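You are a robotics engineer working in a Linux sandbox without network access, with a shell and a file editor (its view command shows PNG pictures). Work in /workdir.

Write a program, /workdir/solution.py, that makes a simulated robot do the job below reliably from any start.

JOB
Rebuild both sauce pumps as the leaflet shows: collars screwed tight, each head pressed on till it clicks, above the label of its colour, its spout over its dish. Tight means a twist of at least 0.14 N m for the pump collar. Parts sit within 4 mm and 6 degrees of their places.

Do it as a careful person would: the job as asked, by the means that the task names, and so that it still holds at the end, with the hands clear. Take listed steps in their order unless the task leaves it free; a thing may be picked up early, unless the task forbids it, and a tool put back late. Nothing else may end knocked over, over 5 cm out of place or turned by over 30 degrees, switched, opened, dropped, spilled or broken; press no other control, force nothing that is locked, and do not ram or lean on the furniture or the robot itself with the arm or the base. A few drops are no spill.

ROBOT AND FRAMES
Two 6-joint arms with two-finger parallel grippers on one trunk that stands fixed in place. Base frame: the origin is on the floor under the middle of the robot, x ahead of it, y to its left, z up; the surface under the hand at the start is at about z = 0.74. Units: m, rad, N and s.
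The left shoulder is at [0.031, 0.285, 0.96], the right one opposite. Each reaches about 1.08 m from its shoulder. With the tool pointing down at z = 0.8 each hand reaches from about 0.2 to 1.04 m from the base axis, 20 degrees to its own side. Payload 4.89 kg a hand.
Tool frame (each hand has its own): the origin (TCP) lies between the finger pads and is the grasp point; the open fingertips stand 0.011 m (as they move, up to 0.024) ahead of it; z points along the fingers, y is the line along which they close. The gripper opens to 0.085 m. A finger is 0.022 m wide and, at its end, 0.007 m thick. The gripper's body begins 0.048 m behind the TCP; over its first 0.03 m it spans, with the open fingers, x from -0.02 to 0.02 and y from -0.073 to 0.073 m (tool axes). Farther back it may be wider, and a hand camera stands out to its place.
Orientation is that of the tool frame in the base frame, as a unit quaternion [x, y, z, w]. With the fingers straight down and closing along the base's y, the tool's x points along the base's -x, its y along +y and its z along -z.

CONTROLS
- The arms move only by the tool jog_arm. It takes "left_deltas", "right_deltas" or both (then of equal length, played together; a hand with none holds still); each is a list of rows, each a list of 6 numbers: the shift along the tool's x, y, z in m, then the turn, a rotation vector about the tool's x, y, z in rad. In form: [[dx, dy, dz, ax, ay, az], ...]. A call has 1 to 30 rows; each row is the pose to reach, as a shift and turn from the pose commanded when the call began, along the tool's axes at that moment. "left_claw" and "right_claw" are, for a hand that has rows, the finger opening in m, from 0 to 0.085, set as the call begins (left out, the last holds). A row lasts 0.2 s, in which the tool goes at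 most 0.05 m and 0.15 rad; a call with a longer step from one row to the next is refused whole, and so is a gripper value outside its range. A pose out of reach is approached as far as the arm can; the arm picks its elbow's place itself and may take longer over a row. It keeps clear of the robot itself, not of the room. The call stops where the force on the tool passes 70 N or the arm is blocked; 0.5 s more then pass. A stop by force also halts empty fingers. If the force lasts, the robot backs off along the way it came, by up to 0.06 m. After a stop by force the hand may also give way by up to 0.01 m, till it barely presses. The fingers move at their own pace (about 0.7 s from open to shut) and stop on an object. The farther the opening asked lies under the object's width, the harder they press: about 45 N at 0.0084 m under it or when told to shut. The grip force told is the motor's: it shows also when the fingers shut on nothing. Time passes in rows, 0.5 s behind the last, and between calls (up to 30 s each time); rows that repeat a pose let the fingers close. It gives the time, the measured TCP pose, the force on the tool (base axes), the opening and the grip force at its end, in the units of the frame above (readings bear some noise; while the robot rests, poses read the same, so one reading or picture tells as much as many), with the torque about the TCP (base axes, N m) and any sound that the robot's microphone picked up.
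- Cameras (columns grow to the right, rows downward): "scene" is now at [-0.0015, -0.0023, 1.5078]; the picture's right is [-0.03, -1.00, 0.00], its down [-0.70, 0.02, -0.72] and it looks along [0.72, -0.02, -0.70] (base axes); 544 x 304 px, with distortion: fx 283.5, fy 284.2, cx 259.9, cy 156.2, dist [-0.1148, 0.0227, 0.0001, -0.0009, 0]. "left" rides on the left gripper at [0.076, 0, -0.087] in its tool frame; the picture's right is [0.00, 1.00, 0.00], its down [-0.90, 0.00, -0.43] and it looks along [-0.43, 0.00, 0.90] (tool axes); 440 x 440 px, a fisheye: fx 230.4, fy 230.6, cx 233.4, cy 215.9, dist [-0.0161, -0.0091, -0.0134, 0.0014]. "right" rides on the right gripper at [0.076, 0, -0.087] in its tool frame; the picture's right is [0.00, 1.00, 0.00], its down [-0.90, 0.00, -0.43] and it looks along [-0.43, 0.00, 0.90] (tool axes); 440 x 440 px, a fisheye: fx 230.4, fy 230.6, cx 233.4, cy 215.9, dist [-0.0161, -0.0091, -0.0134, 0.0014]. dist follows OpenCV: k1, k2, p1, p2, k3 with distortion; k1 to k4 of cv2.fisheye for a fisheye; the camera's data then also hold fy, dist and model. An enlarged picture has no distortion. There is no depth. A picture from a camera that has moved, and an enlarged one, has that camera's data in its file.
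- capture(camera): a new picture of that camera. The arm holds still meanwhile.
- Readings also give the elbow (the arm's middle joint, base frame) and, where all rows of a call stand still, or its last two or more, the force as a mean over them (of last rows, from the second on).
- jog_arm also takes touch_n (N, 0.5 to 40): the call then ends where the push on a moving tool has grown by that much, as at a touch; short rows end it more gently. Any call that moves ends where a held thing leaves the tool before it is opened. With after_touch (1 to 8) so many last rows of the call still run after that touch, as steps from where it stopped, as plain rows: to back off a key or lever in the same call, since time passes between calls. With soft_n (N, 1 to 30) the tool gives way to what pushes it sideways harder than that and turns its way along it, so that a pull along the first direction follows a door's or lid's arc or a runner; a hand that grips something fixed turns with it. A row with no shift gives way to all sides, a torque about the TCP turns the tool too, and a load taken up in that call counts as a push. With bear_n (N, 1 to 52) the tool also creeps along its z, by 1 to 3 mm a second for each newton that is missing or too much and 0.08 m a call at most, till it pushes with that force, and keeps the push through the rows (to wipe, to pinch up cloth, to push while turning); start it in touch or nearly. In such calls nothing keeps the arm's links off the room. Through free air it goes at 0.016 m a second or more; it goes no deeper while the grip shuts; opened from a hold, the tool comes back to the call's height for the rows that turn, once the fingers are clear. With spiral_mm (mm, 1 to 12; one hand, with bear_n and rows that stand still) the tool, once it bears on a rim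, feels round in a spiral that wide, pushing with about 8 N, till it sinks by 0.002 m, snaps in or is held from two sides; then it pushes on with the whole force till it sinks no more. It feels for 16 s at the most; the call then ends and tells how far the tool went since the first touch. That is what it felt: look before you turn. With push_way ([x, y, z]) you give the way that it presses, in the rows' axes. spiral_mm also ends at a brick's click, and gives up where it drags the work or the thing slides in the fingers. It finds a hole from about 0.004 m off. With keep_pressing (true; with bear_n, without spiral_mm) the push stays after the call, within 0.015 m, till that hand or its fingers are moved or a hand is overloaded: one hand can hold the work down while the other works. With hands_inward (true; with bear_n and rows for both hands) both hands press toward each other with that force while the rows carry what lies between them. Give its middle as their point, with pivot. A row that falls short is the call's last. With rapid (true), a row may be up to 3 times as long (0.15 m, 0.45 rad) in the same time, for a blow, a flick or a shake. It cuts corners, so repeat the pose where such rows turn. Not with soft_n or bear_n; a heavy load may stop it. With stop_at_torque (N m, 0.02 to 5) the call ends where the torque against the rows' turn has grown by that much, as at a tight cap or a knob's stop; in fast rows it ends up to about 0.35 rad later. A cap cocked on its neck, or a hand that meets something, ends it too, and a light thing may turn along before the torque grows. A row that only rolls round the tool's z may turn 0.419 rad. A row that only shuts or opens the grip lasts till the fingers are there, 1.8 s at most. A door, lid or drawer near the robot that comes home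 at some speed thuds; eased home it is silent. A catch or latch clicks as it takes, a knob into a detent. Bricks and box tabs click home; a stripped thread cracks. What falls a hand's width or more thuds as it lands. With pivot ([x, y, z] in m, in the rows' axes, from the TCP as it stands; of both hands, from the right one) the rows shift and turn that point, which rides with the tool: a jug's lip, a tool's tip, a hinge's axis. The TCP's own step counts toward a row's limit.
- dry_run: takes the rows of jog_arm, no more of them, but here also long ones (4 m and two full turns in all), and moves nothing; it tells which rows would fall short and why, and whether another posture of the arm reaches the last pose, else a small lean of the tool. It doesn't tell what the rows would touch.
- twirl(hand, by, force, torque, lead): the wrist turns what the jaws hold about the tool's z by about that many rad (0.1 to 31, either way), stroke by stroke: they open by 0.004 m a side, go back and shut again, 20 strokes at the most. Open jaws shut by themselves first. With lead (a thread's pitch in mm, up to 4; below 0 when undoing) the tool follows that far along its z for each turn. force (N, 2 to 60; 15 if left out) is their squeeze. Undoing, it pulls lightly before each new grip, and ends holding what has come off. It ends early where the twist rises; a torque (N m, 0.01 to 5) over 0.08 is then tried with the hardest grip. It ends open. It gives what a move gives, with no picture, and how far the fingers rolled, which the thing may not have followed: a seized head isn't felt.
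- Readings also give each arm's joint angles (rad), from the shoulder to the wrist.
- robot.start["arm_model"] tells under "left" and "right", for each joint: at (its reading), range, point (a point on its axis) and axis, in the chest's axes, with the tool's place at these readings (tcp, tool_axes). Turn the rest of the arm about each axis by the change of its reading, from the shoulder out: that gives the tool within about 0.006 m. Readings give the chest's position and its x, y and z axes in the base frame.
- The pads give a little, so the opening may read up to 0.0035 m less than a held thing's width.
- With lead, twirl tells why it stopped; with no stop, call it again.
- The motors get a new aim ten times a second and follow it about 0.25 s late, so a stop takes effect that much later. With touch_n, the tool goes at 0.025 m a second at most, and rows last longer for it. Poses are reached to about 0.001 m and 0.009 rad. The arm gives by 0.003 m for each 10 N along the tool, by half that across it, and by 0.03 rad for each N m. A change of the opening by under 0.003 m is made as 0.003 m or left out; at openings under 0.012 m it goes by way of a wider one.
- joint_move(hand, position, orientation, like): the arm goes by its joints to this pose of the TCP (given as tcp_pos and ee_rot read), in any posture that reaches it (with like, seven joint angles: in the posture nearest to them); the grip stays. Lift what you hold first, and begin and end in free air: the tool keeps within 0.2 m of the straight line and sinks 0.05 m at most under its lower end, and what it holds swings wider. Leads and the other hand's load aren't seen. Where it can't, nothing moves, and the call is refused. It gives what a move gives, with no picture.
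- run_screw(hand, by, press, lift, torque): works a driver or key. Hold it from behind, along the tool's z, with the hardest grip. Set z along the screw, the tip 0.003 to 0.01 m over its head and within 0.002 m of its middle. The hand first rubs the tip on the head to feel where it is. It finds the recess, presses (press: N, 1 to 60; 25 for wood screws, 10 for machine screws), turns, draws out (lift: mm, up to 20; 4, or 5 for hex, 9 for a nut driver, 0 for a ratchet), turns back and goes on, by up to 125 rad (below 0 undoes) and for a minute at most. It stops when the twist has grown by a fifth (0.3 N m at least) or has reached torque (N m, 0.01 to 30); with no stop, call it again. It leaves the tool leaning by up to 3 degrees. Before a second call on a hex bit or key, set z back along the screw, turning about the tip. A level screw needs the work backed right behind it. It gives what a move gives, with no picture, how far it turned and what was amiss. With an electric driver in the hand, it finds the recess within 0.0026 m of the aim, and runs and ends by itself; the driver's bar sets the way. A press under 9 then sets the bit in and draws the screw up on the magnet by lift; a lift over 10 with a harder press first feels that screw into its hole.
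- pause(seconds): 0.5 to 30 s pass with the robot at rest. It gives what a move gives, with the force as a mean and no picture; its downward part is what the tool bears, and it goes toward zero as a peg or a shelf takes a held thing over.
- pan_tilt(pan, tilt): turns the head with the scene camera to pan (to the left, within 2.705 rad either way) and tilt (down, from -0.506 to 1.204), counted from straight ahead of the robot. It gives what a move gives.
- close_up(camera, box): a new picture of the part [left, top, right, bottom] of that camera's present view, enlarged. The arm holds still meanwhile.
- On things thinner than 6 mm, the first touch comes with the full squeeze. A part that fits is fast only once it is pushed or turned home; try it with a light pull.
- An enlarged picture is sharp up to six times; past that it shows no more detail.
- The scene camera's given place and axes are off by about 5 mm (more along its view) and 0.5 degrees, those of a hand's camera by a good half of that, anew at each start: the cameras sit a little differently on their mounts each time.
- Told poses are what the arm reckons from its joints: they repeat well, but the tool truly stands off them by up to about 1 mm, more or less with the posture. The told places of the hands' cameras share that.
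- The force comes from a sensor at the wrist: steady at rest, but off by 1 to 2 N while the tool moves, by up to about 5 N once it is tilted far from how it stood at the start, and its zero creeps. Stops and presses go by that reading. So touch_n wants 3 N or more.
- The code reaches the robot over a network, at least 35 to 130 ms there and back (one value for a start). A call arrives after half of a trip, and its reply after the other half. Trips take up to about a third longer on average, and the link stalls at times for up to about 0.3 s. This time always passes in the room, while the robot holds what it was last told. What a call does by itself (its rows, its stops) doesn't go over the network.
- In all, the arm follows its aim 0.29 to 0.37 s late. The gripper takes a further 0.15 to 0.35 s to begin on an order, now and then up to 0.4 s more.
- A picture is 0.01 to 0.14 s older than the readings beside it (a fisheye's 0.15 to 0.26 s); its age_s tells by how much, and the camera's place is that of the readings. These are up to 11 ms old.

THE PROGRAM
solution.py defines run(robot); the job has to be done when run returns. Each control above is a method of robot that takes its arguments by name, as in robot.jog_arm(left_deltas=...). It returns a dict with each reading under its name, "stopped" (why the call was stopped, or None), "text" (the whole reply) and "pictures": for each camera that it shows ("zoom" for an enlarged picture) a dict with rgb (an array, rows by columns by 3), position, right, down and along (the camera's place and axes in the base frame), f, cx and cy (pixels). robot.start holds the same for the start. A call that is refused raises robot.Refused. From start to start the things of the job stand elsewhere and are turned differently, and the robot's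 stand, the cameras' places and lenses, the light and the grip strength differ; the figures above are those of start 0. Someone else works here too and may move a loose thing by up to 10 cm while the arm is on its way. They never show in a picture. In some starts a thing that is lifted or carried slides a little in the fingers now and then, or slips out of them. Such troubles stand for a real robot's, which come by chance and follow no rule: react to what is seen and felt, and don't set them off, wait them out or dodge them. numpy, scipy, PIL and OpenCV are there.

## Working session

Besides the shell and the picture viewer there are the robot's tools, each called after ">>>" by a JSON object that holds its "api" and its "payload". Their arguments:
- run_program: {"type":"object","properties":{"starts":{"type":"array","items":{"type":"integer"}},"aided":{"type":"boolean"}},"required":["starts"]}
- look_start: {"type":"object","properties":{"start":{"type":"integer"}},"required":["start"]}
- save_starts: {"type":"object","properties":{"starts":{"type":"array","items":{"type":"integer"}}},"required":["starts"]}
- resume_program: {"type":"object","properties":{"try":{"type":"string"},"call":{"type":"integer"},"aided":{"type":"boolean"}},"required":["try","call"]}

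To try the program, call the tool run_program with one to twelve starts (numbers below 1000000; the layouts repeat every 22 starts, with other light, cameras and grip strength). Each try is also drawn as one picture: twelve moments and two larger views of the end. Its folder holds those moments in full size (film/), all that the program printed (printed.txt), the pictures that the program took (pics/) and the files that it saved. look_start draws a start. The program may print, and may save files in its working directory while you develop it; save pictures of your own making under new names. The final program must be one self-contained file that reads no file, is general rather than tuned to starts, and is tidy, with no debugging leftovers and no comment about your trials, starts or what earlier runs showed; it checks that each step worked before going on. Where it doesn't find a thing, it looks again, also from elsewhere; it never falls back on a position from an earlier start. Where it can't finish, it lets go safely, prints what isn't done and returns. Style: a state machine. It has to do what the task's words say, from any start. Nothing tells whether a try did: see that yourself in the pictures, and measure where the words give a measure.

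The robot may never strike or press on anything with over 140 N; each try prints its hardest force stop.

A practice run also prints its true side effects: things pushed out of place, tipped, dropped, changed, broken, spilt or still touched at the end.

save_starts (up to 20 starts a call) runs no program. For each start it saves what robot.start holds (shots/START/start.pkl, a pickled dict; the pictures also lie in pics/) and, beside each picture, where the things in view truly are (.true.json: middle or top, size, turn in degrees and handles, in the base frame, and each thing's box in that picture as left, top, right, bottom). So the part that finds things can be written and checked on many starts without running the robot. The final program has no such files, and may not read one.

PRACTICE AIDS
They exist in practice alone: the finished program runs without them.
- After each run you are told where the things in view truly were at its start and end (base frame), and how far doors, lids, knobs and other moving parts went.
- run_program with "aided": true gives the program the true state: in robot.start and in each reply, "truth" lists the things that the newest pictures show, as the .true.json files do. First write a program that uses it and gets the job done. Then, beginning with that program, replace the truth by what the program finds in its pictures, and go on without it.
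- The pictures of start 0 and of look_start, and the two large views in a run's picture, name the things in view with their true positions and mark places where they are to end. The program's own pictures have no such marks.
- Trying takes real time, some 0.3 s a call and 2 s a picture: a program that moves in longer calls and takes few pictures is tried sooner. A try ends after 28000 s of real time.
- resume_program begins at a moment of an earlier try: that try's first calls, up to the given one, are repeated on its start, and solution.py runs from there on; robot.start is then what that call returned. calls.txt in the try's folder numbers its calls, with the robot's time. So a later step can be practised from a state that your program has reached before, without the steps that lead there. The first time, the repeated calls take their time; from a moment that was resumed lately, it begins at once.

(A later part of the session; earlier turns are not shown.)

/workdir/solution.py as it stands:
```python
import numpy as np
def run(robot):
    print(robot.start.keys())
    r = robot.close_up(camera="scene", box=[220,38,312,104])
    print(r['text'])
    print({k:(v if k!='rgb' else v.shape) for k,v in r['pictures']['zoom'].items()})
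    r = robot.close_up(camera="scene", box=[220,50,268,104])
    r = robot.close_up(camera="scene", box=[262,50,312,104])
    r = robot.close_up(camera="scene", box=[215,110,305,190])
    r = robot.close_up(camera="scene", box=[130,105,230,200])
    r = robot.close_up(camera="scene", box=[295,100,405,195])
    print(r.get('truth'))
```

View /workdir/pics/a.png

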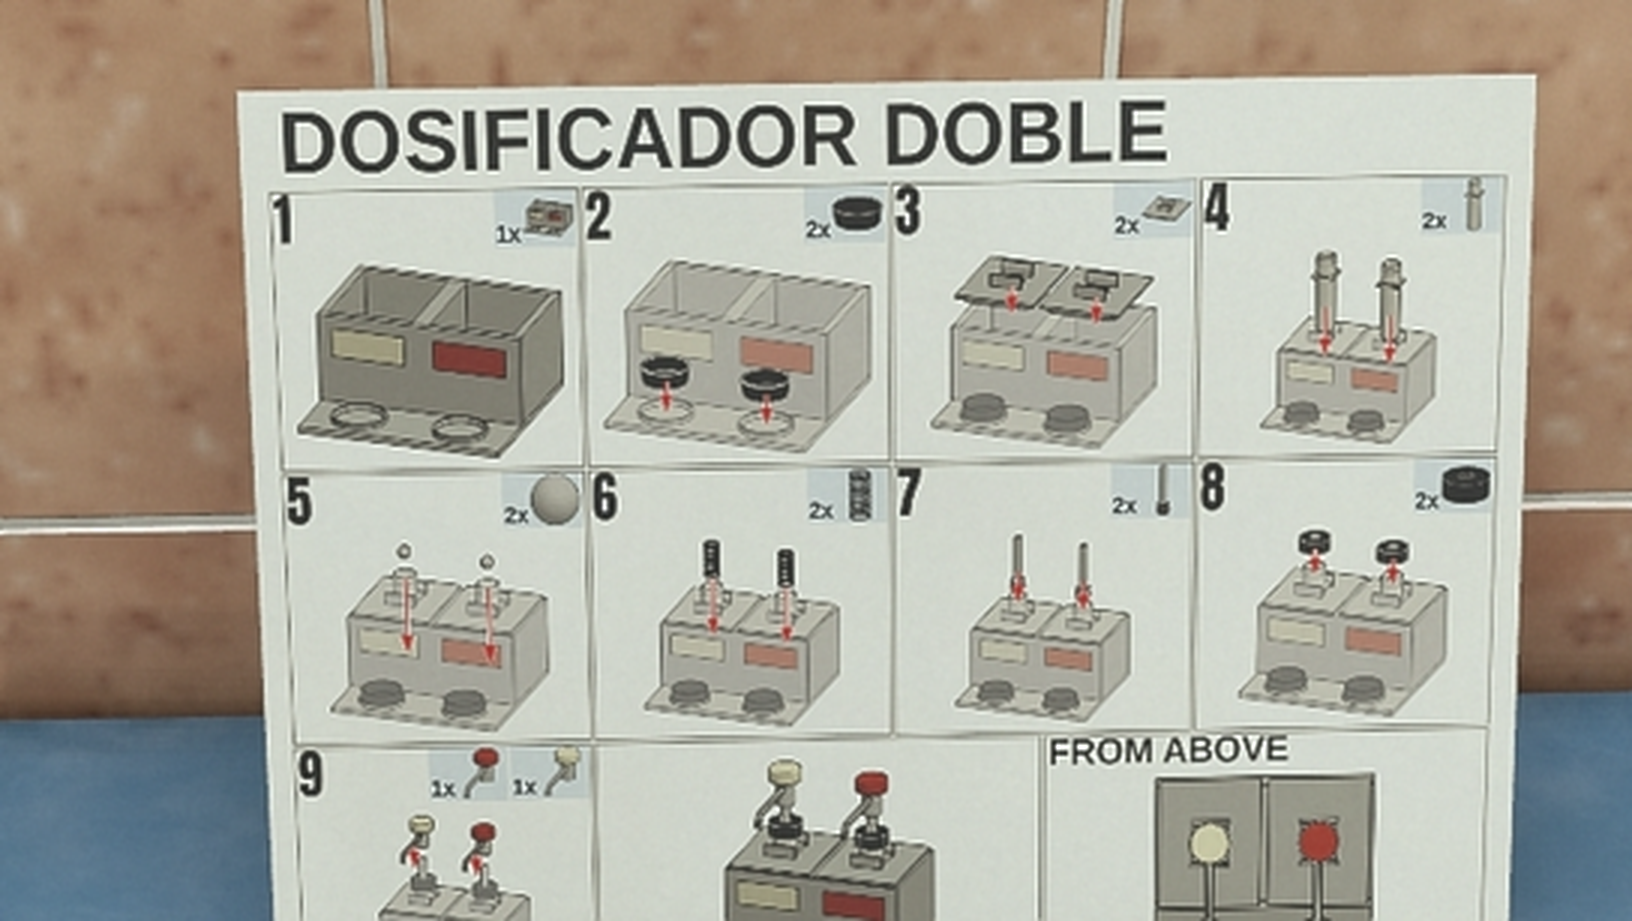

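View /workdir/pics/b.png

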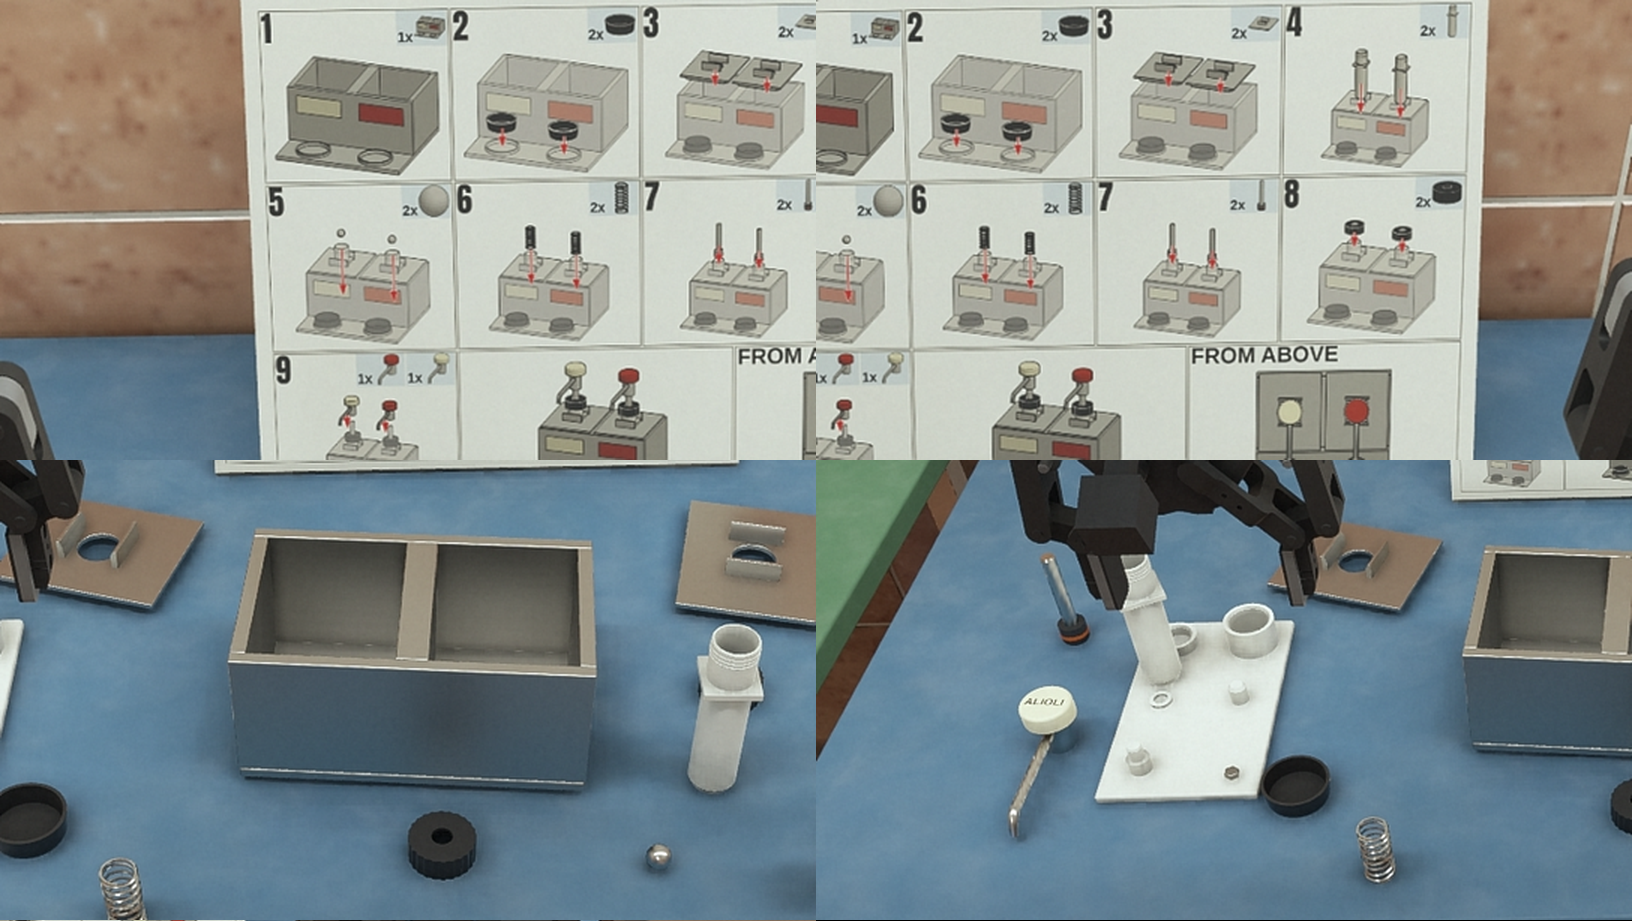

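```bash
cd /workdir; cat > lay.py <<'EOF'
import json,glob,sys
def things(i):
    out={}
    for c in ['scene','left','right']:
        for t in json.load(open(f'/workdir/shots/{i}/pics/000_{c}.true.json'))['things']:
            out[(t['name'],tuple(t['centre']))]=t
    return list(out.values())
if __name__=='__main__':
  from collections import defaultdict
  D=defaultdict(list)
  for i in range(20):
    T=things(i)
    for t in T: D[t['name']].append((i,t))
  for n,L in D.items():
    print(n,len(L), set(tuple(t['size']) for i,t in L), set(k for i,t in L for k in t))
    import numpy as np
    C=np.array([t['centre'] for i,t in L]); print('   range',C.min(0),C.max(0))
    if 'stand' in n or 'head' in n:
        for i,t in L: print('    ',i,t['centre'],t['yaw'],t['tilt'],t['foot_top_z'])
    else:
        for i,t in L:
            if t['tilt']>0 or t['foot_top_z'][0]>0.741: print('    ',i,t['centre'],t['yaw'],t['tilt'],t['foot_top_z'])
EOF
python3 lay.py
```

```text
twin pump stand 20 {(0.224, 0.207, 0.105)} {'box', 'yaw', 'size', 'foot_top_z', 'name', 'tilt', 'centre'}
   range [ 0.802 -0.143  0.792] [0.916 0.14  0.792]
     0 [0.827, -0.039, 0.792] 85.0 0 [0.74, 0.845]
     1 [0.802, -0.141, 0.792] -85.0 0 [0.74, 0.845]
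     2 [0.878, 0.039, 0.792] 85.0 0 [0.74, 0.845]
     3 [0.839, -0.074, 0.792] -82.0 0 [0.74, 0.845]
     4 [0.844, 0.057, 0.792] -80.0 0 [0.74, 0.845]
     5 [0.828, 0.036, 0.792] -97.0 0 [0.74, 0.845]
     6 [0.843, 0.04, 0.792] -95.0 0 [0.74, 0.845]
     7 [0.816, -0.016, 0.792] -88.0 0 [0.74, 0.845]
     8 [0.9, 0.049, 0.792] -82.0 0 [0.74, 0.845]
     9 [0.82, 0.14, 0.792] 90.0 0 [0.74, 0.845]
     10 [0.898, -0.009, 0.792] 95.0 0 [0.74, 0.845]
     11 [0.834, -0.1, 0.792] -90.0 0 [0.74, 0.845]
     12 [0.884, -0.075, 0.792] 4.0 0 [0.74, 0.845]
     13 [0.907, 0.087, 0.792] 95.0 0 [0.74, 0.845]
     14 [0.9, -0.143, 0.792] 20.0 0 [0.74, 0.845]
     15 [0.867, 0.005, 0.792] -9.0 0 [0.74, 0.845]
     16 [0.916, -0.083, 0.792] 171.0 0 [0.74, 0.845]
     17 [0.852, -0.044, 0.792] -93.0 0 [0.74, 0.845]
     18 [0.891, 0.036, 0.792] -173.0 0 [0.74, 0.845]
     19 [0.886, -0.023, 0.792] -155.0 0 [0.74, 0.845]
pump lid 40 {(0.104, 0.128, 0.026)} {'box', 'yaw', 'size', 'foot_top_z', 'name', 'tilt', 'centre'}
   range [ 0.75  -0.464  0.753] [1.02  0.529 0.753]
     1 [0.864, 0.089, 0.753] 79.0 1 [0.74, 0.767]
     3 [0.863, -0.283, 0.753] 99.0 1 [0.74, 0.767]
     19 [0.816, -0.239, 0.753] -93.0 1 [0.74, 0.767]
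pump barrel 40 {(0.036, 0.036, 0.122)} {'box', 'yaw', 'size', 'foot_top_z', 'name', 'tilt', 'centre'}
   range [ 0.626 -0.536  0.801] [1.04  0.566 0.809]
     0 [0.826, 0.341, 0.809] 117.0 0 [0.748, 0.87]
     9 [0.759, 0.519, 0.809] 81.0 0 [0.748, 0.87]
     12 [0.818, -0.44, 0.809] -74.0 0 [0.748, 0.87]
     15 [0.804, -0.35, 0.809] -56.0 0 [0.748, 0.87]
valve ball 30 {(0.016, 0.016, 0.016)} {'box', 'yaw', 'size', 'foot_top_z', 'name', 'tilt', 'centre'}
   range [ 0.598 -0.435  0.748] [0.974 0.53  0.756]
     3 [0.834, -0.393, 0.756] 58.0 0 [0.748, 0.764]
     4 [0.89, -0.243, 0.756] -163.0 0 [0.748, 0.764]
pump spring 40 {(0.023, 0.023, 0.05)} {'box', 'yaw', 'size', 'foot_top_z', 'name', 'tilt', 'centre'}
   range [ 0.606 -0.593  0.751] [1.118 0.532 0.773]
     1 [0.741, 0.199, 0.773] -4.0 0 [0.748, 0.798]
     2 [0.674, 0.312, 0.751] 149.0 90 [0.735, 0.767]
     5 [0.842, -0.247, 0.773] -58.0 0 [0.748, 0.798]
     7 [0.944, 0.333, 0.751] -116.0 90 [0.737, 0.766]
     11 [0.882, -0.544, 0.751] -172.0 90 [0.739, 0.764]
     13 [0.759, 0.466, 0.773] 108.0 0 [0.748, 0.798]
     13 [0.747, -0.216, 0.751] -8.0 90 [0.737, 0.765]
     15 [0.648, -0.399, 0.751] 89.0 90 [0.737, 0.765]
     16 [0.771, 0.232, 0.773] 8.0 0 [0.748, 0.798]
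     17 [0.829, 0.246, 0.773] -65.0 0 [0.748, 0.798]
     17 [0.819, -0.347, 0.773] -23.0 0 [0.748, 0.798]
     18 [0.752, 0.406, 0.773] -2.0 0 [0.748, 0.798]
pump piston 40 {(0.023, 0.023, 0.089)} {'box', 'yaw', 'size', 'foot_top_z', 'name', 'tilt', 'centre'}
   range [ 0.604 -0.605  0.749] [1.065 0.622 0.792]
     4 [0.748, 0.411, 0.792] -105.0 0 [0.748, 0.837]
     5 [0.82, 0.533, 0.749] -3.0 94 [0.73, 0.769]
     8 [0.853, -0.308, 0.792] 139.0 0 [0.748, 0.837]
     9 [0.795, -0.197, 0.792] 95.0 0 [0.748, 0.837]
     10 [0.804, 0.248, 0.749] -39.0 94 [0.732, 0.766]
     16 [0.827, 0.258, 0.792] 157.0 0 [0.748, 0.837]
drip dish 40 {(0.052, 0.05, 0.017)} {'box', 'yaw', 'size', 'foot_top_z', 'name', 'tilt', 'centre'}
   range [ 0.573 -0.418  0.748] [0.811 0.271 0.748]
pump collar 40 {(0.042, 0.042, 0.017)} {'box', 'yaw', 'size', 'foot_top_z', 'name', 'tilt', 'centre'}
   range [ 0.622 -0.566  0.748] [1.087 0.476 0.748]
cream pump head 20 {(0.04, 0.124, 0.046)} {'box', 'yaw', 'size', 'foot_top_z', 'name', 'tilt', 'centre'}
   range [0.621 0.254 0.753] [0.963 0.656 0.771]
     0 [0.715, 0.412, 0.763] -94.0 0 [0.74, 0.786]
     1 [0.725, 0.347, 0.763] -154.0 0 [0.74, 0.786]
     2 [0.738, 0.511, 0.763] 120.0 0 [0.74, 0.786]
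     3 [0.674, 0.285, 0.765] 99.0 2 [0.74, 0.79]
     4 [0.677, 0.332, 0.763] 21.0 0 [0.74, 0.786]
     5 [0.631, 0.392, 0.763] -21.0 0 [0.74, 0.786]
     6 [0.621, 0.399, 0.753] -85.0 75 [0.723, 0.784]
     7 [0.754, 0.428, 0.765] -54.0 2 [0.74, 0.79]
     8 [0.756, 0.481, 0.765] 14.0 2 [0.74, 0.79]
     9 [0.864, 0.656, 0.763] -137.0 0 [0.74, 0.786]
     10 [0.686, 0.405, 0.771] -167.0 0 [0.748, 0.794]
     11 [0.746, 0.357, 0.766] 155.0 8 [0.734, 0.797]
     12 [0.743, 0.274, 0.765] 90.0 2 [0.74, 0.79]
     13 [0.881, 0.254, 0.763] -87.0 0 [0.74, 0.786]
     14 [0.953, 0.308, 0.763] 125.0 0 [0.74, 0.786]
     15 [0.777, 0.303, 0.771] 34.0 0 [0.748, 0.794]
     16 [0.722, 0.364, 0.763] -93.0 0 [0.74, 0.786]
     17 [0.703, 0.35, 0.765] 23.0 3 [0.74, 0.791]
     18 [0.728, 0.521, 0.763] -179.0 0 [0.74, 0.786]
     19 [0.963, 0.323, 0.763] 77.0 0 [0.74, 0.786]
red pump head 7 {(0.04, 0.124, 0.046)} {'box', 'yaw', 'size', 'foot_top_z', 'name', 'tilt', 'centre'}
   range [ 0.621 -0.581  0.763] [ 0.982 -0.119  0.771]
     5 [0.719, -0.251, 0.771] -100.0 0 [0.748, 0.794]
     7 [0.982, -0.322, 0.763] 91.0 0 [0.74, 0.786]
     9 [0.681, -0.172, 0.771] -25.0 0 [0.748, 0.794]
     12 [0.74, -0.3, 0.763] -136.0 0 [0.74, 0.786]
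     14 [0.629, -0.581, 0.763] 7.0 0 [0.74, 0.786]
     15 [0.674, -0.119, 0.763] 175.0 0 [0.74, 0.786]
     19 [0.621, -0.188, 0.763] -143.0 0 [0.74, 0.786]
```

View /workdir/pics/all1.png

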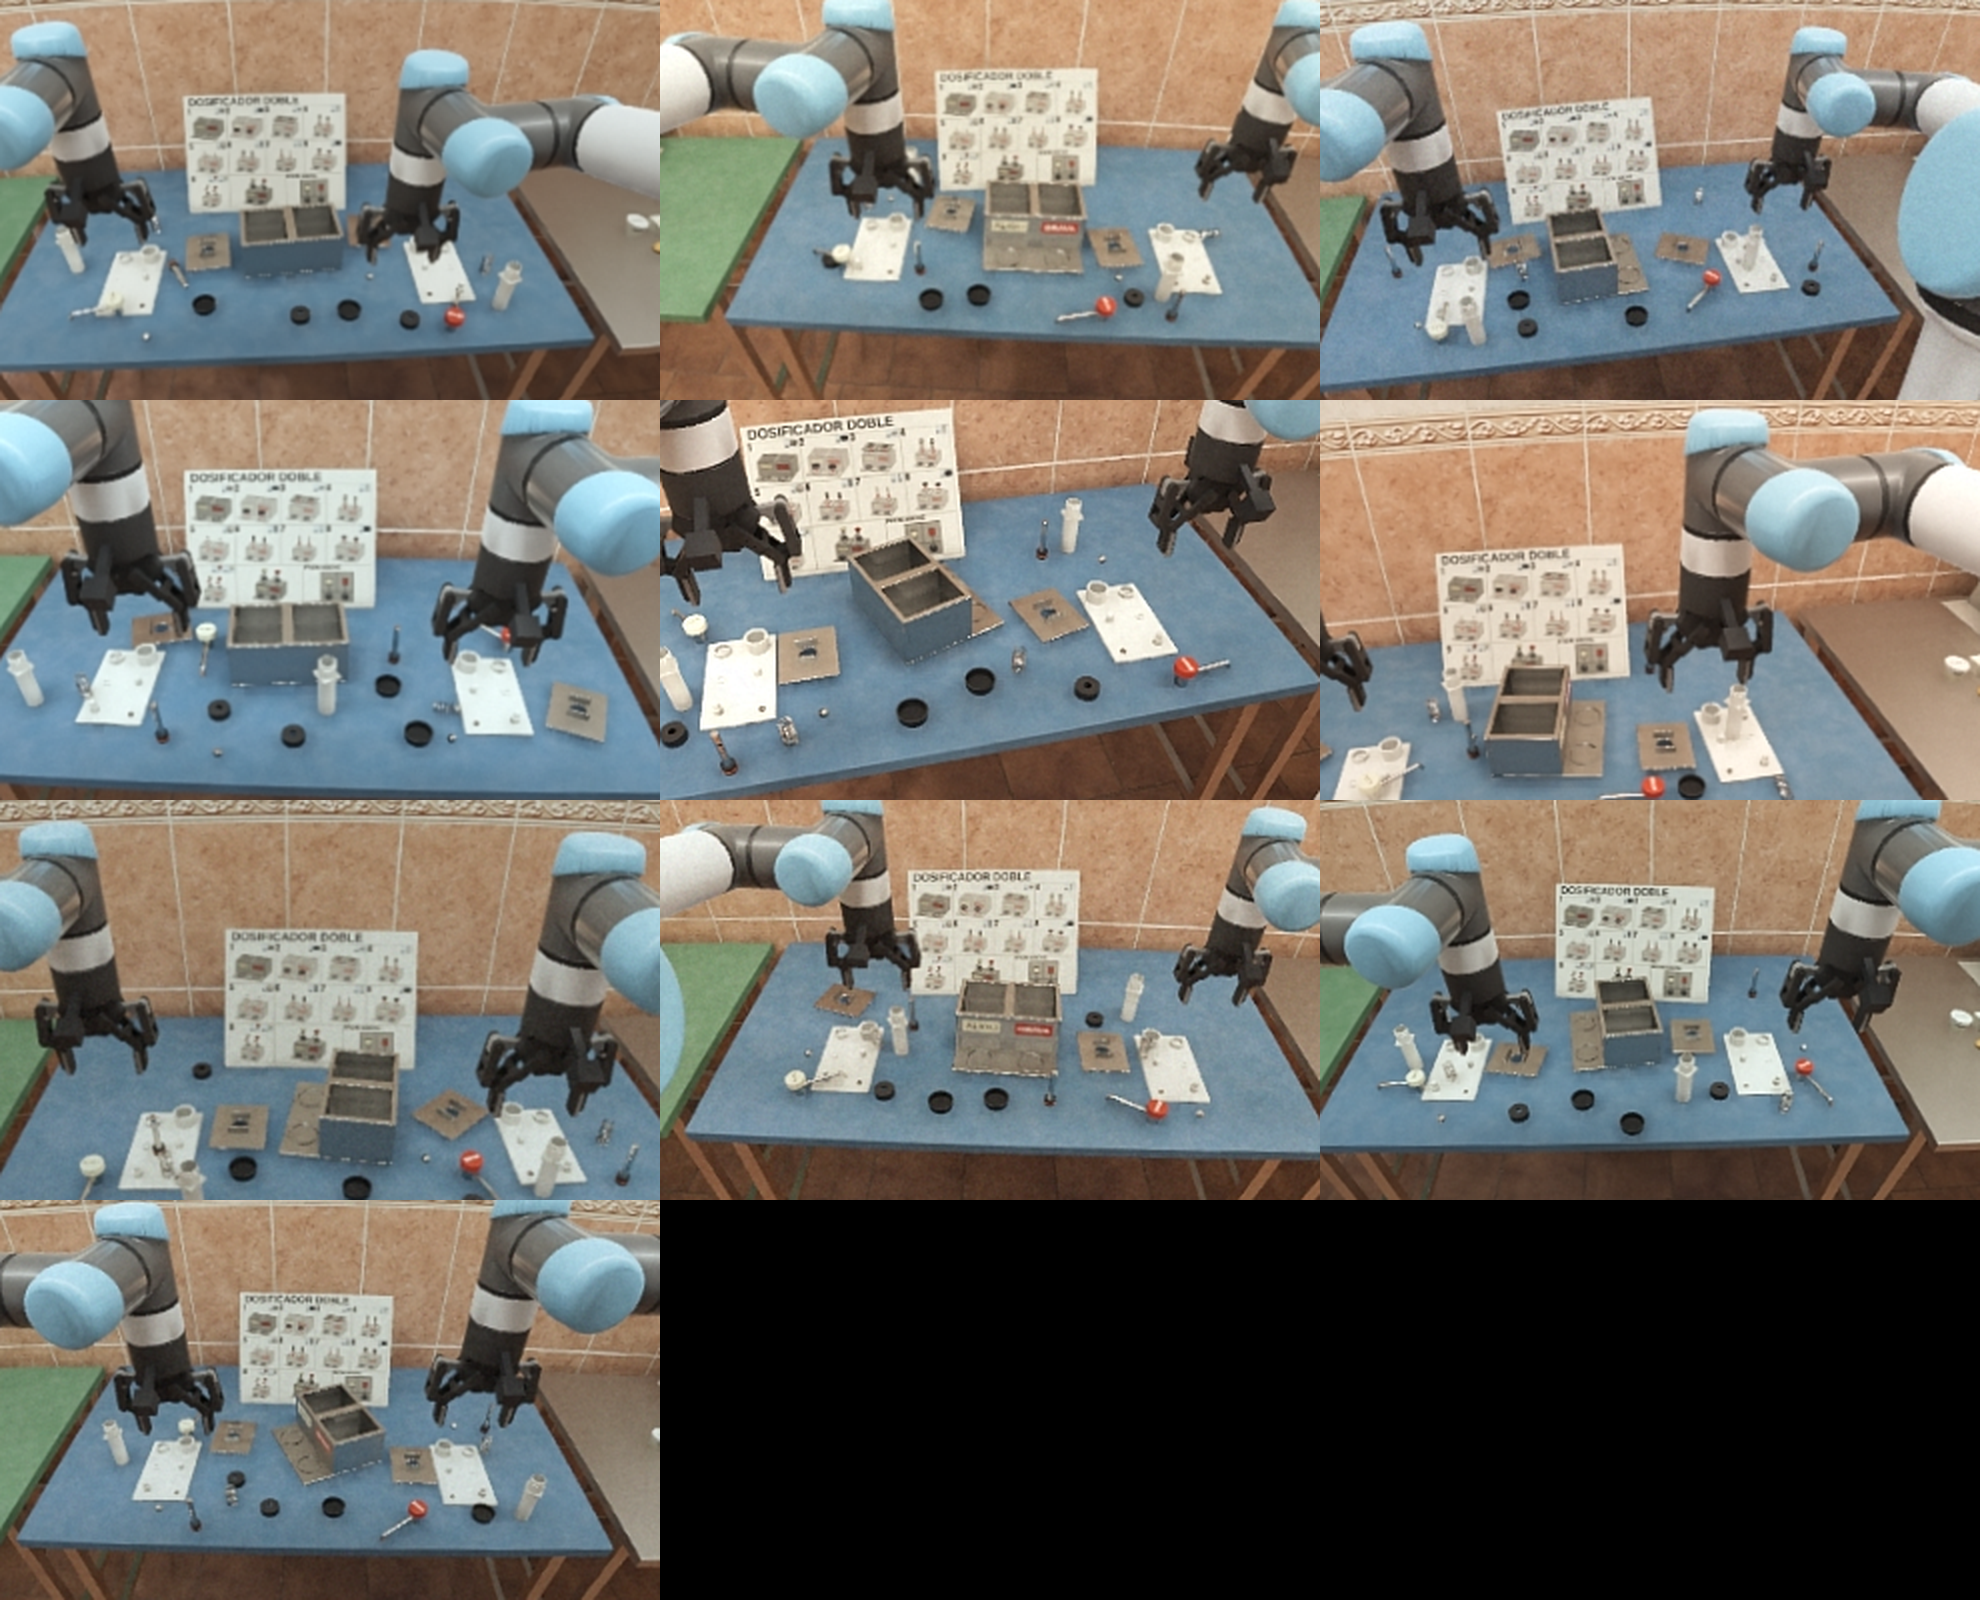

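```bash
mkdir -p /workdir/dev; cd /workdir; python3 -c "import torch" ; python3 -c "import numba"; python3 -c "import sklearn"; python3 -c "import matplotlib"; which gcc g++ cc clang; free -g; df -h /workdir | tail -1; pip list 2>/dev/null
cat > dev/base.py <<'EOF'
import math, time, pickle
import numpy as np, cv2
from scipy.spatial.transform import Rotation as Rot

def rv(v): return Rot.from_rotvec(np.asarray(v,float)).as_matrix()
def rz(a): return rv([0,0,a])
DOWN=np.diag([-1.,1.,-1.])
class Bot:
    def __init__(s,robot):
        s.r=robot; s.last=robot.start; s.log=[]
    def pose(s,h):
        return np.array(s.last[h+'_tcp_pos']), Rot.from_quat(s.last[h+'_ee_rot']).as_matrix()
    def call(s,name,**kw):
        r=getattr(s.r,name)(**kw)
        if 'left_tcp_pos' in r: s.last=r
        return r
    def go(s,h,p,R=None,claw=None,step=0.04,astep=0.13,hold=1,**kw):
        while True:
            p0,R0=s.pose(h)
            if R is None: R=R0
            d=R0.T@(np.asarray(p,float)-p0); w=Rot.from_matrix(R0.T@R).as_rotvec()
            n=max(1,math.ceil(max(np.linalg.norm(d)/step,np.linalg.norm(w)/astep)))
            m=min(n,30-hold)
            rows=[list(np.r_[d,w]*(i+1)/n) for i in range(m)]
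            rows+= [rows[-1]]*hold
            a={h+'_deltas':[[float(x) for x in r] for r in rows]}
            if claw is not None: a[h+'_claw']=float(claw)
            r=s.call('jog_arm',**a,**kw)
            if m==n or r['stopped']: return r
    def claw(s,h,w):
        return s.call('jog_arm',**{h+'_deltas':[[0]*6],h+'_claw':float(w)})
def project(pic,P):
    P=np.asarray(P,float)-pic['position']
    x=P@pic['right'];y=P@pic['down'];z=P@pic['along']
    m=pic.get('model'); fy=pic.get('fy',pic['f'])
    if m=='fisheye':
        r=np.hypot(x,y)+1e-12; t=np.arctan2(r,z); k=pic['dist']
        td=t*(1+k[0]*t**2+k[1]*t**4+k[2]*t**6+k[3]*t**8)
        u,v=x/r*td,y/r*td
    else:
        u,v=x/z,y/z
        if m=='radial':
            k=pic['dist'];r2=u*u+v*v;g=1+k[0]*r2+k[1]*r2**2+k[4]*r2**3
            u,v=u*g+2*k[2]*u*v+k[3]*(r2+2*u*u),v*g+k[2]*(r2+2*v*v)+2*k[3]*u*v
    return np.stack([pic['f']*u+pic['cx'],fy*v+pic['cy']],-1)
EOF
cat > dev/ex1.py <<'EOF'
def run(robot):
    b=Bot(robot)
    T=robot.start['truth']
    def get(n,side): return [t for t in T if t['name']==n and t['centre'][1]*side>0][0]
    def view(h,P,dist,tilt,yaw,rad,name):
        # camera axis tilt from vertical
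        R=rz(yaw)@rv([0,-(tilt-math.radians(25.4)),0])@DOWN
        ax=R@np.array([-0.4294,0,0.9031])
        c=np.array(P)-ax*dist
        p=c-R@np.array([0.076,0,-0.087])
        p0,_=b.pose(h)
        b.go(h,[p0[0],p0[1],max(p0[2],0.95)])
        b.go(h,[p[0],p[1],max(p[2],0.95)],R)
        r=b.go(h,p,R)
        print(name,r['text'] if name=='lid' else '',r.get('pictures',{}).keys(),p,b.pose(h)[0])
        r=robot.capture(camera=h)
        pic=r['pictures'][h]
        u=project(pic,P); w=rad/dist*230
        r=robot.close_up(camera=h,box=[float(u[0]-w),float(u[1]-w),float(u[0]+w),float(u[1]+w)])
        print(r['text'], {k:v for k,v in r['pictures']['zoom'].items() if k!='rgb'}, u, w)
    view('left',get('pump lid',1)['centre'],0.2,0.45,0,0.08,'lid')
    view('left',get('pump piston',1)['centre'],0.2,0.6,0,0.06,'piston')
    view('left',get('cream pump head',1)['centre'],0.2,0.8,0,0.08,'head')
    view('left',get('pump barrel',1)['centre'],0.25,1.0,0,0.08,'barrel')
    b.go('left',[0.55,0.4,1.05],DOWN)
    view('right',get('twin pump stand',-1)['centre'],0.3,0.45,0,0.16,'stand')
    view('right',get('pump collar',-1)['centre'],0.17,0.45,0,0.03,'collar')
    view('right',get('drip dish',-1)['centre'],0.17,0.45,0,0.035,'dish')
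EOF
cat dev/base.py dev/ex1.py > solution.py
```

```text
               total        used        free      shared  buff/cache   available
Mem:               3           0           3           0           0           3
Swap:              0           0           0
/dev/vda        252G  1.4G   80G   2% /Traceback (most recent call last):
  File "<string>", line 1, in <module>
    import torch
ModuleNotFoundError: No module named 'torch'
Traceback (most recent call last):
  File "<string>", line 1, in <module>
    import numba
ModuleNotFoundError: No module named 'numba'
Traceback (most recent call last):
  File "<string>", line 1, in <module>
    import sklearn
ModuleNotFoundError: No module named 'sklearn'
Traceback (most recent call last):
  File "<string>", line 1, in <module>
    import matplotlib
ModuleNotFoundError: No module named 'matplotlib'
which: no gcc in (/usr/local/sbin:/usr/local/bin:/usr/sbin:/usr/bin:/sbin:/bin)
which: no g++ in (/usr/local/sbin:/usr/local/bin:/usr/sbin:/usr/bin:/sbin:/bin)
which: no cc in (/usr/local/sbin:/usr/local/bin:/usr/sbin:/usr/bin:/sbin:/bin)
which: no clang in (/usr/local/sbin:/usr/local/bin:/usr/sbin:/usr/bin:/sbin:/bin)
```

>>> {"api": "run_program", "payload": {"starts": [1], "aided": true}}

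```text
start 1: the program ran to its end; ended at 41 s after 36 calls; force stops 0; side effects: none; picture: runs/004_start1/film.png
truly, at the start (base frame, m): twin pump stand middle [0.802, -0.141, 0.792], turned -85.0 degrees; pump lid middle [0.864, 0.089, 0.753], turned 79.0 degrees; pump barrel middle [0.997, 0.254, 0.801], turned 33.0 degrees; valve ball middle [0.925, 0.272, 0.748], turned -168.0 degrees; pump spring middle [0.741, 0.199, 0.773], turned -4.0 degrees; pump piston middle [0.635, 0.171, 0.784], turned -14.0 degrees; drip dish middle [0.632, -0.178, 0.748], turned -28.0 degrees; pump lid middle [0.897, -0.375, 0.753], turned 24.0 degrees; pump barrel middle [1.027, -0.426, 0.801], turned -20.0 degrees; valve ball middle [0.793, -0.335, 0.748], turned -150.0 degrees; pump spring middle [0.843, -0.58, 0.765], turned 130.0 degrees; pump piston middle [0.706, -0.582, 0.785], turned 141.0 degrees; drip dish middle [0.629, 0.018, 0.748], turned -167.0 degrees; pump collar middle [0.88, 0.344, 0.748], turned 131.0 degrees; cream pump head middle [0.725, 0.347, 0.763], turned -154.0 degrees; pump collar middle [0.712, -0.342, 0.748], turned -177.0 degrees
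truly, at the end (base frame, m): twin pump stand middle [0.802, -0.141, 0.792], turned -85.0 degrees; pump lid middle [0.864, 0.089, 0.753], turned 79.0 degrees; pump barrel middle [0.997, 0.254, 0.801], turned 33.0 degrees; valve ball middle [0.925, 0.272, 0.748], turned -168.0 degrees; pump spring middle [0.741, 0.199, 0.773], turned -4.0 degrees; pump piston middle [0.635, 0.171, 0.784], turned -14.0 degrees; drip dish middle [0.632, -0.178, 0.748], turned -28.0 degrees; pump lid middle [0.897, -0.375, 0.753], turned 24.0 degrees; pump barrel middle [1.027, -0.426, 0.801], turned -20.0 degrees; pump spring middle [0.843, -0.58, 0.765], turned 130.0 degrees; pump piston middle [0.706, -0.582, 0.785], turned 141.0 degrees; drip dish middle [0.629, 0.018, 0.748], turned -167.0 degrees; pump collar middle [0.88, 0.344, 0.748], turned 131.0 degrees; cream pump head middle [0.725, 0.347, 0.763], turned -154.0 degrees; pump collar middle [0.712, -0.342, 0.748], turned -177.0 degrees; red pump head middle [0.627, -0.37, 0.763], turned 172.0 degrees
0.2} [232.86411155 214.94348957] 91.99999999999999
piston  dict_keys([]) [0.610632  0.171     0.8749314] [0.6113 0.171  0.8749]
2.98 times; it has an f, cx and cy of its own {'position': array([0.5233, 0.1714, 0.9483]), 'right': array([0.0022, 1.    , 0.0079]), 'down': array([ 0.8243, -0.0063,  0.566 ]), 'along': array([ 0.5661,  0.0053, -0.8243]), 'f': 687.0, 'cx': 225.6, 'cy': 223.6, 'age_s': 0.233} [231.69676924 214.81658   ] 69.0
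head  dict_keys([]) [0.68305246 0.347      0.84727765] [0.6825 0.347  0.8471]
2.11 times; it has an f, cx and cy of its own {'position': array([0.582 , 0.3475, 0.9021]), 'right': array([-6.0e-04,  1.0e+00,  4.9e-03]), 'down': array([ 0.6969, -0.0031,  0.7171]), 'along': array([ 0.7171,  0.0039, -0.6969]), 'f': 486.5, 'cx': 223.2, 'cy': 219.8, 'age_s': 0.213} [232.06840623 215.86205028] 91.99999999999999
barrel  dict_keys([]) [0.89705817 0.254      0.90225687] [0.8973 0.2548 0.9026]
2.77 times; it has an f, cx and cy of its own {'position': array([0.7877, 0.256 , 0.9362]), 'right': array([0.0083, 1.    , 0.0037]), 'down': array([ 0.5402, -0.0076,  0.8414]), 'along': array([ 0.8414, -0.0049, -0.5403]), 'f': 637.7, 'cx': 222.0, 'cy': 221.7, 'age_s': 0.23} [232.69361988 215.28736384] 73.60000000000001
stand  dict_keys([]) [ 0.74795137 -0.141       0.97557272] [ 0.7487 -0.1407  0.9755]
1.41 times; it has an f, cx and cy of its own {'position': array([ 0.6723, -0.1397,  1.0612]), 'right': array([ 0.0017,  1.    , -0.0041]), 'down': array([9.012e-01, 2.000e-04, 4.334e-01]), 'along': array([ 0.4334, -0.0045, -0.9012]), 'f': 324.5, 'cx': 219.7, 'cy': 219.4, 'age_s': 0.233} [233.43942278 216.06522089] 122.66666666666667
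collar  dict_keys([]) [ 0.71455711 -0.342       0.81454559] [ 0.714  -0.3421  0.8148]
5.29 times; it has an f, cx and cy of its own {'position': array([ 0.6373, -0.3421,  0.8999]), 'right': array([3.0e-04, 1.0e+00, 3.5e-03]), 'down': array([ 0.8997, -0.0018,  0.4365]), 'along': array([ 0.4365,  0.003 , -0.8997]), 'f': 1219.8, 'cx': 223.7, 'cy': 213.4, 'age_s': 0.236} [232.70678467 217.0475548 ] 40.588235294117645
dish  dict_keys([]) [ 0.63455711 -0.178       0.81454559] [ 0.6346 -0.1773  0.815 ]
4.51 times; it has an f, cx and cy of its own {'position': array([ 0.5577, -0.1771,  0.9001]), 'right': array([8.0e-04, 1.0e+00, 2.6e-03]), 'down': array([ 0.8986, -0.0018,  0.4389]), 'along': array([ 0.4389,  0.002 , -0.8985]), 'f': 1038.6, 'cx': 228.0, 'cy': 219.5, 'age_s': 0.218} [231.69655411 215.97468653] 47.352941176470594
```

```bash
cd /workdir; head -30 runs/004_start1/printed.txt | cut -c1-200; cat > dev/mont.py <<'EOF'
import sys
from PIL import Image, ImageDraw
def mont(files,out,cols=3,size=None):
    ims=[Image.open(f).convert('RGB') for f in files]
    if size: ims=[i.resize((size,int(size*i.size[1]/i.size[0])),Image.LANCZOS) for i in ims]
    w=max(i.size[0] for i in ims);h=max(i.size[1] for i in ims)
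    W=Image.new('RGB',(w*min(cols,len(ims)),h*((len(ims)+cols-1)//cols)))
    for j,im in enumerate(ims):
        ImageDraw.Draw(im).text((2,2),files[j].split('/')[-1][:-4],fill=(255,255,0))
        W.paste(im,((j%cols)*w,(j//cols)*h))
    W.save(out)
if __name__=='__main__':
    mont(sys.argv[3:],'/workdir/pics/m.png',int(sys.argv[1]),int(sys.argv[2]))
EOF
python3 dev/mont.py 4 0 runs/004_start1/pics/*zoom.png runs/004_start1/pics/00[5-6]_left.png; ls runs/004_start1/pics/*.png | head -30
```

```text
lid time_s: 5.0
left_tcp_pos: [0.8539, 0.0893, 0.8466]
left_ee_rot: [0.0, 1.0, -0.003, 0.004]
left_contact_force: [0.1, -0.1, 0.6]
left_wrist_torque: [0.01, -0.01, 0.0]
left_grip_width: 0.0853
left_gripper_force: 0.0
left_joint angles: [0.237, 1.035, 0.0, 0.764, 1.81, 1.567, 0.237]
left_elbow: [0.414, 0.327, 1.1769]
right_tcp_pos: [0.5896, -0.4504, 1.0792]
right_ee_rot: [0.0, 1.0, 0.0, 0.0]
right_contact_force: [-0.9, -0.9, 0.7]
right_wrist_torque: [0.12, -0.15, -0.02]
right_grip_width: 0.0853
right_gripper_force: 0.0
right_joint angles: [-0.312, 0.063, 0.0, 1.67, 1.733, 1.571, -0.312]
right_elbow: [0.0868, -0.4209, 1.3839]
left joints allow a turn about the tool's z of: [3.142, -2.793]
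chest position: [0.0001, 0.0, 0.9601]
chest axes: [[1.0, 0.0, 0.0], [0.0, 1.0, 0.0], [0.0, 0.0, 1.0]]
head pan, tilt: [-0.094, 0.761] dict_keys([]) [0.85349425 0.089      0.84655185] [0.8539 0.0893 0.8466]
2.11 times; it has an f, cx and cy of its own {'position': array([0.7778, 0.0905, 0.9325]), 'right': array([ 0.0012,  1.    , -0.0052]), 'down': array([0.8997, 0.0011, 0.4366]), 'along': array([ 0.436
piston  dict_keys([]) [0.610632  0.171     0.8749314] [0.6113 0.171  0.8749]
2.98 times; it has an f, cx and cy of its own {'position': array([0.5233, 0.1714, 0.9483]), 'right': array([0.0022, 1.    , 0.0079]), 'down': array([ 0.8243, -0.0063,  0.566 ]), 'along': array([ 0.566
head  dict_keys([]) [0.68305246 0.347      0.84727765] [0.6825 0.347  0.8471]
2.11 times; it has an f, cx and cy of its own {'position': array([0.582 , 0.3475, 0.9021]), 'right': array([-6.0e-04,  1.0e+00,  4.9e-03]), 'down': array([ 0.6969, -0.0031,  0.7171]), 'along': array([
barrel  dict_keys([]) [0.89705817 0.254      0.90225687] [0.8973 0.2548 0.9026]
2.77 times; it has an f, cx and cy of its own {'position': array([0.7877, 0.256 , 0.9362]), 'right': array([0.0083, 1.    , 0.0037]), 'down': array([ 0.5402, -0.0076,  0.8414]), 'along': array([ 0.841
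stand  dict_keys([]) [ 0.74795137 -0.141       0.97557272] [ 0.7487 -0.1407  0.9755]
1.41 times; it has an f, cx and cy of its own {'position': array([ 0.6723, -0.1397,  1.0612]), 'right': array([ 0.0017,  1.    , -0.0041]), 'down': array([9.012e-01, 2.000e-04, 4.334e-01]), 'along': a
runs/004_start1/pics/000_left.png
runs/004_start1/pics/000_right.png
runs/004_start1/pics/000_scene.png
runs/004_start1/pics/004_left.png
runs/004_start1/pics/006_zoom.png
runs/004_start1/pics/011_left.png
runs/004_start1/pics/012_zoom.png
runs/004_start1/pics/017_left.png
runs/004_start1/pics/018_zoom.png
runs/004_start1/pics/023_left.png
runs/004_start1/pics/024_zoom.png
runs/004_start1/pics/030_right.png
runs/004_start1/pics/031_zoom.png
runs/004_start1/pics/036_right.png
runs/004_start1/pics/037_zoom.png
runs/004_start1/pics/042_right.png
runs/004_start1/pics/043_zoom.pngTraceback (most recent call last):
  File "/workdir/dev/mont.py", line 13, in <module>
    mont(sys.argv[3:],'/workdir/pics/m.png',int(sys.argv[1]),int(sys.argv[2]))
    ~~~~^^^^^^^^^^^^^^^^^^^^^^^^^^^^^^^^^^^^^^^^^^^^^^^^^^^^^^^^^^^^^^^^^^^^^^
  File "/workdir/dev/mont.py", line 4, in mont
    ims=[Image.open(f).convert('RGB') for f in files]
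         ~~~~~~~~~~^^^
    fp = builtins.open(filename, "rb")
FileNotFoundError: [Errno 2] No such file or directory: 'runs/004_start1/pics/00[5-6]_left.png'
```

View /workdir/pics/m.png

```text
The path /workdir/pics/m.png does not exist. Please provide a valid path.
```

```bash
cd /workdir; python3 dev/mont.py 4 0 runs/004_start1/pics/*zoom.png runs/004_start1/pics/036_right.png
```

```text
(no output)
```

View /workdir/pics/m.png

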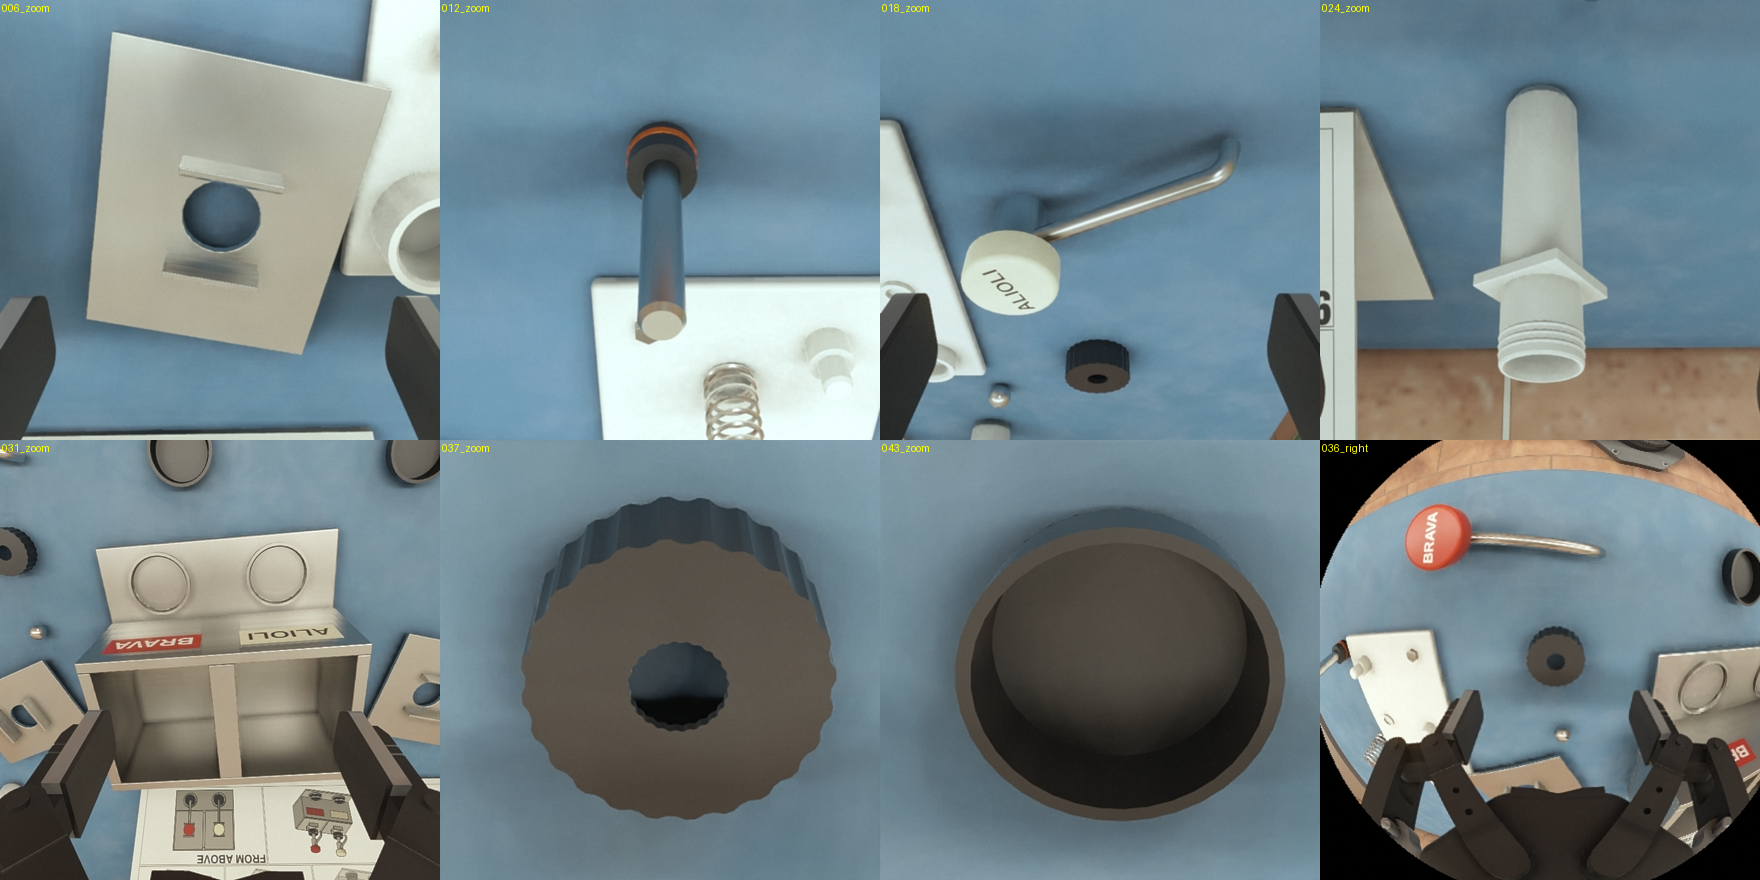

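```bash
cd /workdir
cat > dev/ex2.py <<'EOF'
def run(robot):
    b=Bot(robot)
    T=robot.start['truth']
    def get(n,side): return [t for t in T if t['name']==n and t['centre'][1]*side>0][0]
    def zoom(h,P,rad,name):
        pic=dict(robot.start['pictures'][h])
        if h!='scene':
            p,R=b.pose(h)
            pic.update(position=p+R@np.array([0.076,0,-0.087]),right=R[:,1],down=R@np.array([-0.9031,0,-0.4294]),along=R@np.array([-0.4294,0,0.9031]))
        dist=np.linalg.norm(pic['position']-P)
        u=project(pic,P); w=rad/dist*pic['f']
        box=[max(0,float(u[0]-w)),max(0,float(u[1]-w)),float(u[0]+w),float(u[1]+w)]
        r=robot.close_up(camera=h,box=box)
        z=r['pictures']['zoom']; z['name']=name; z['hand']=h; z['box']=box; z['last']={k:v for k,v in b.last.items() if k not in('pictures',)}; z['truth']=r.get('truth')
        out.append(z)
    out=[]
    def view(h,P,dist,tilt,yaw,rad,name,safe=0.95):
        R=rz(yaw)@rv([0,-(tilt-math.radians(25.4)),0])@DOWN
        ax=R@np.array([-0.4294,0,0.9031])
        c=np.array(P)-ax*dist
        p=c-R@np.array([0.076,0,-0.087])
        p0,_=b.pose(h)
        if p0[2]<safe: b.go(h,[p0[0],p0[1],max(p0[2],safe)])
        b.go(h,[p[0],p[1],max(p[2],safe)],R)
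        r=b.go(h,p,R)
        print(name,np.round(p-b.pose(h)[0],4),r['stopped'])
        zoom(h,np.array(P),rad,name)
    S=np.array(get('twin pump stand',-1)['centre'])
    b.go('left',[0.5,0.5,1.1],DOWN)
    for yaw in [0,0.8,1.6,0.3,-0.8,-1.6,-2.4,-1.0]:
        view('right',S,0.32,0.443,yaw,0.17,'stand')
    view('right',S,0.3,0.9,0,0.15,'stand')
    view('right',S+[-0.065,0.05,-0.04],0.2,0.6,0,0.05,'ring')
    view('right',S+[0.04,0.05,0.04],0.2,0.443,0,0.09,'well')
    view('right',S+[0.04,-0.05,0.04],0.2,0.443,1.57,0.09,'well')
    b.go('right',[0.6,-0.45,1.05],DOWN)
    # pick lid with left
    L=get('pump lid',1); c=np.array(L['centre']); R=rz(math.radians(L['yaw']))@DOWN
    for yaw in [0,1.4]:
        view('left',c,0.2,0.443,yaw,0.09,'lid')
    b.go('left',[c[0],c[1],0.85],R,claw=0.06)
    r=b.go('left',[c[0],c[1],0.775],R)
    r=b.claw('left',0.0); print(r['text'])
    b.go('left',[c[0],c[1],0.95],R)
    b.go('left',[0.6,0.05,1.05],DOWN)
    print(b.last['text'])
    # right hand looks sideways
    def side(P,dist,el,rad,name):
        R=rz(math.pi/2)@rv([0,-(math.pi/2+el-math.radians(25.4)),0])@DOWN
        ax=R@np.array([-0.4294,0,0.9031])
        p=np.array(P)-ax*dist-R@np.array([0.076,0,-0.087])
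        r=b.go('right',p,R); print(name,np.round(p-b.pose('right')[0],4),r['stopped'])
        zoom('right',np.array(P),rad,name)
    side([0.6,0.05,1.035],0.28,0.0,0.08,'lidside')
    zoom('right',np.array([0.6,0.05,1.12]),0.14,'grip')
    b.go('left',[0.6,0.05,1.05],rz(1.57)@DOWN)
    zoom('right',np.array([0.6,0.05,1.035]),0.08,'lidside')
    zoom('right',np.array([0.6,0.05,1.12]),0.14,'grip')
    b.go('left',[0.6,0.05,1.05],rv([-0.7,0,0])@rz(1.57)@DOWN)
    zoom('right',np.array([0.6,0.05,1.035]),0.08,'lidunder')
    pickle.dump(out,open('ex2.pkl','wb'))
EOF
cat dev/base.py dev/ex2.py > solution.py
```

```text
(no output)
```

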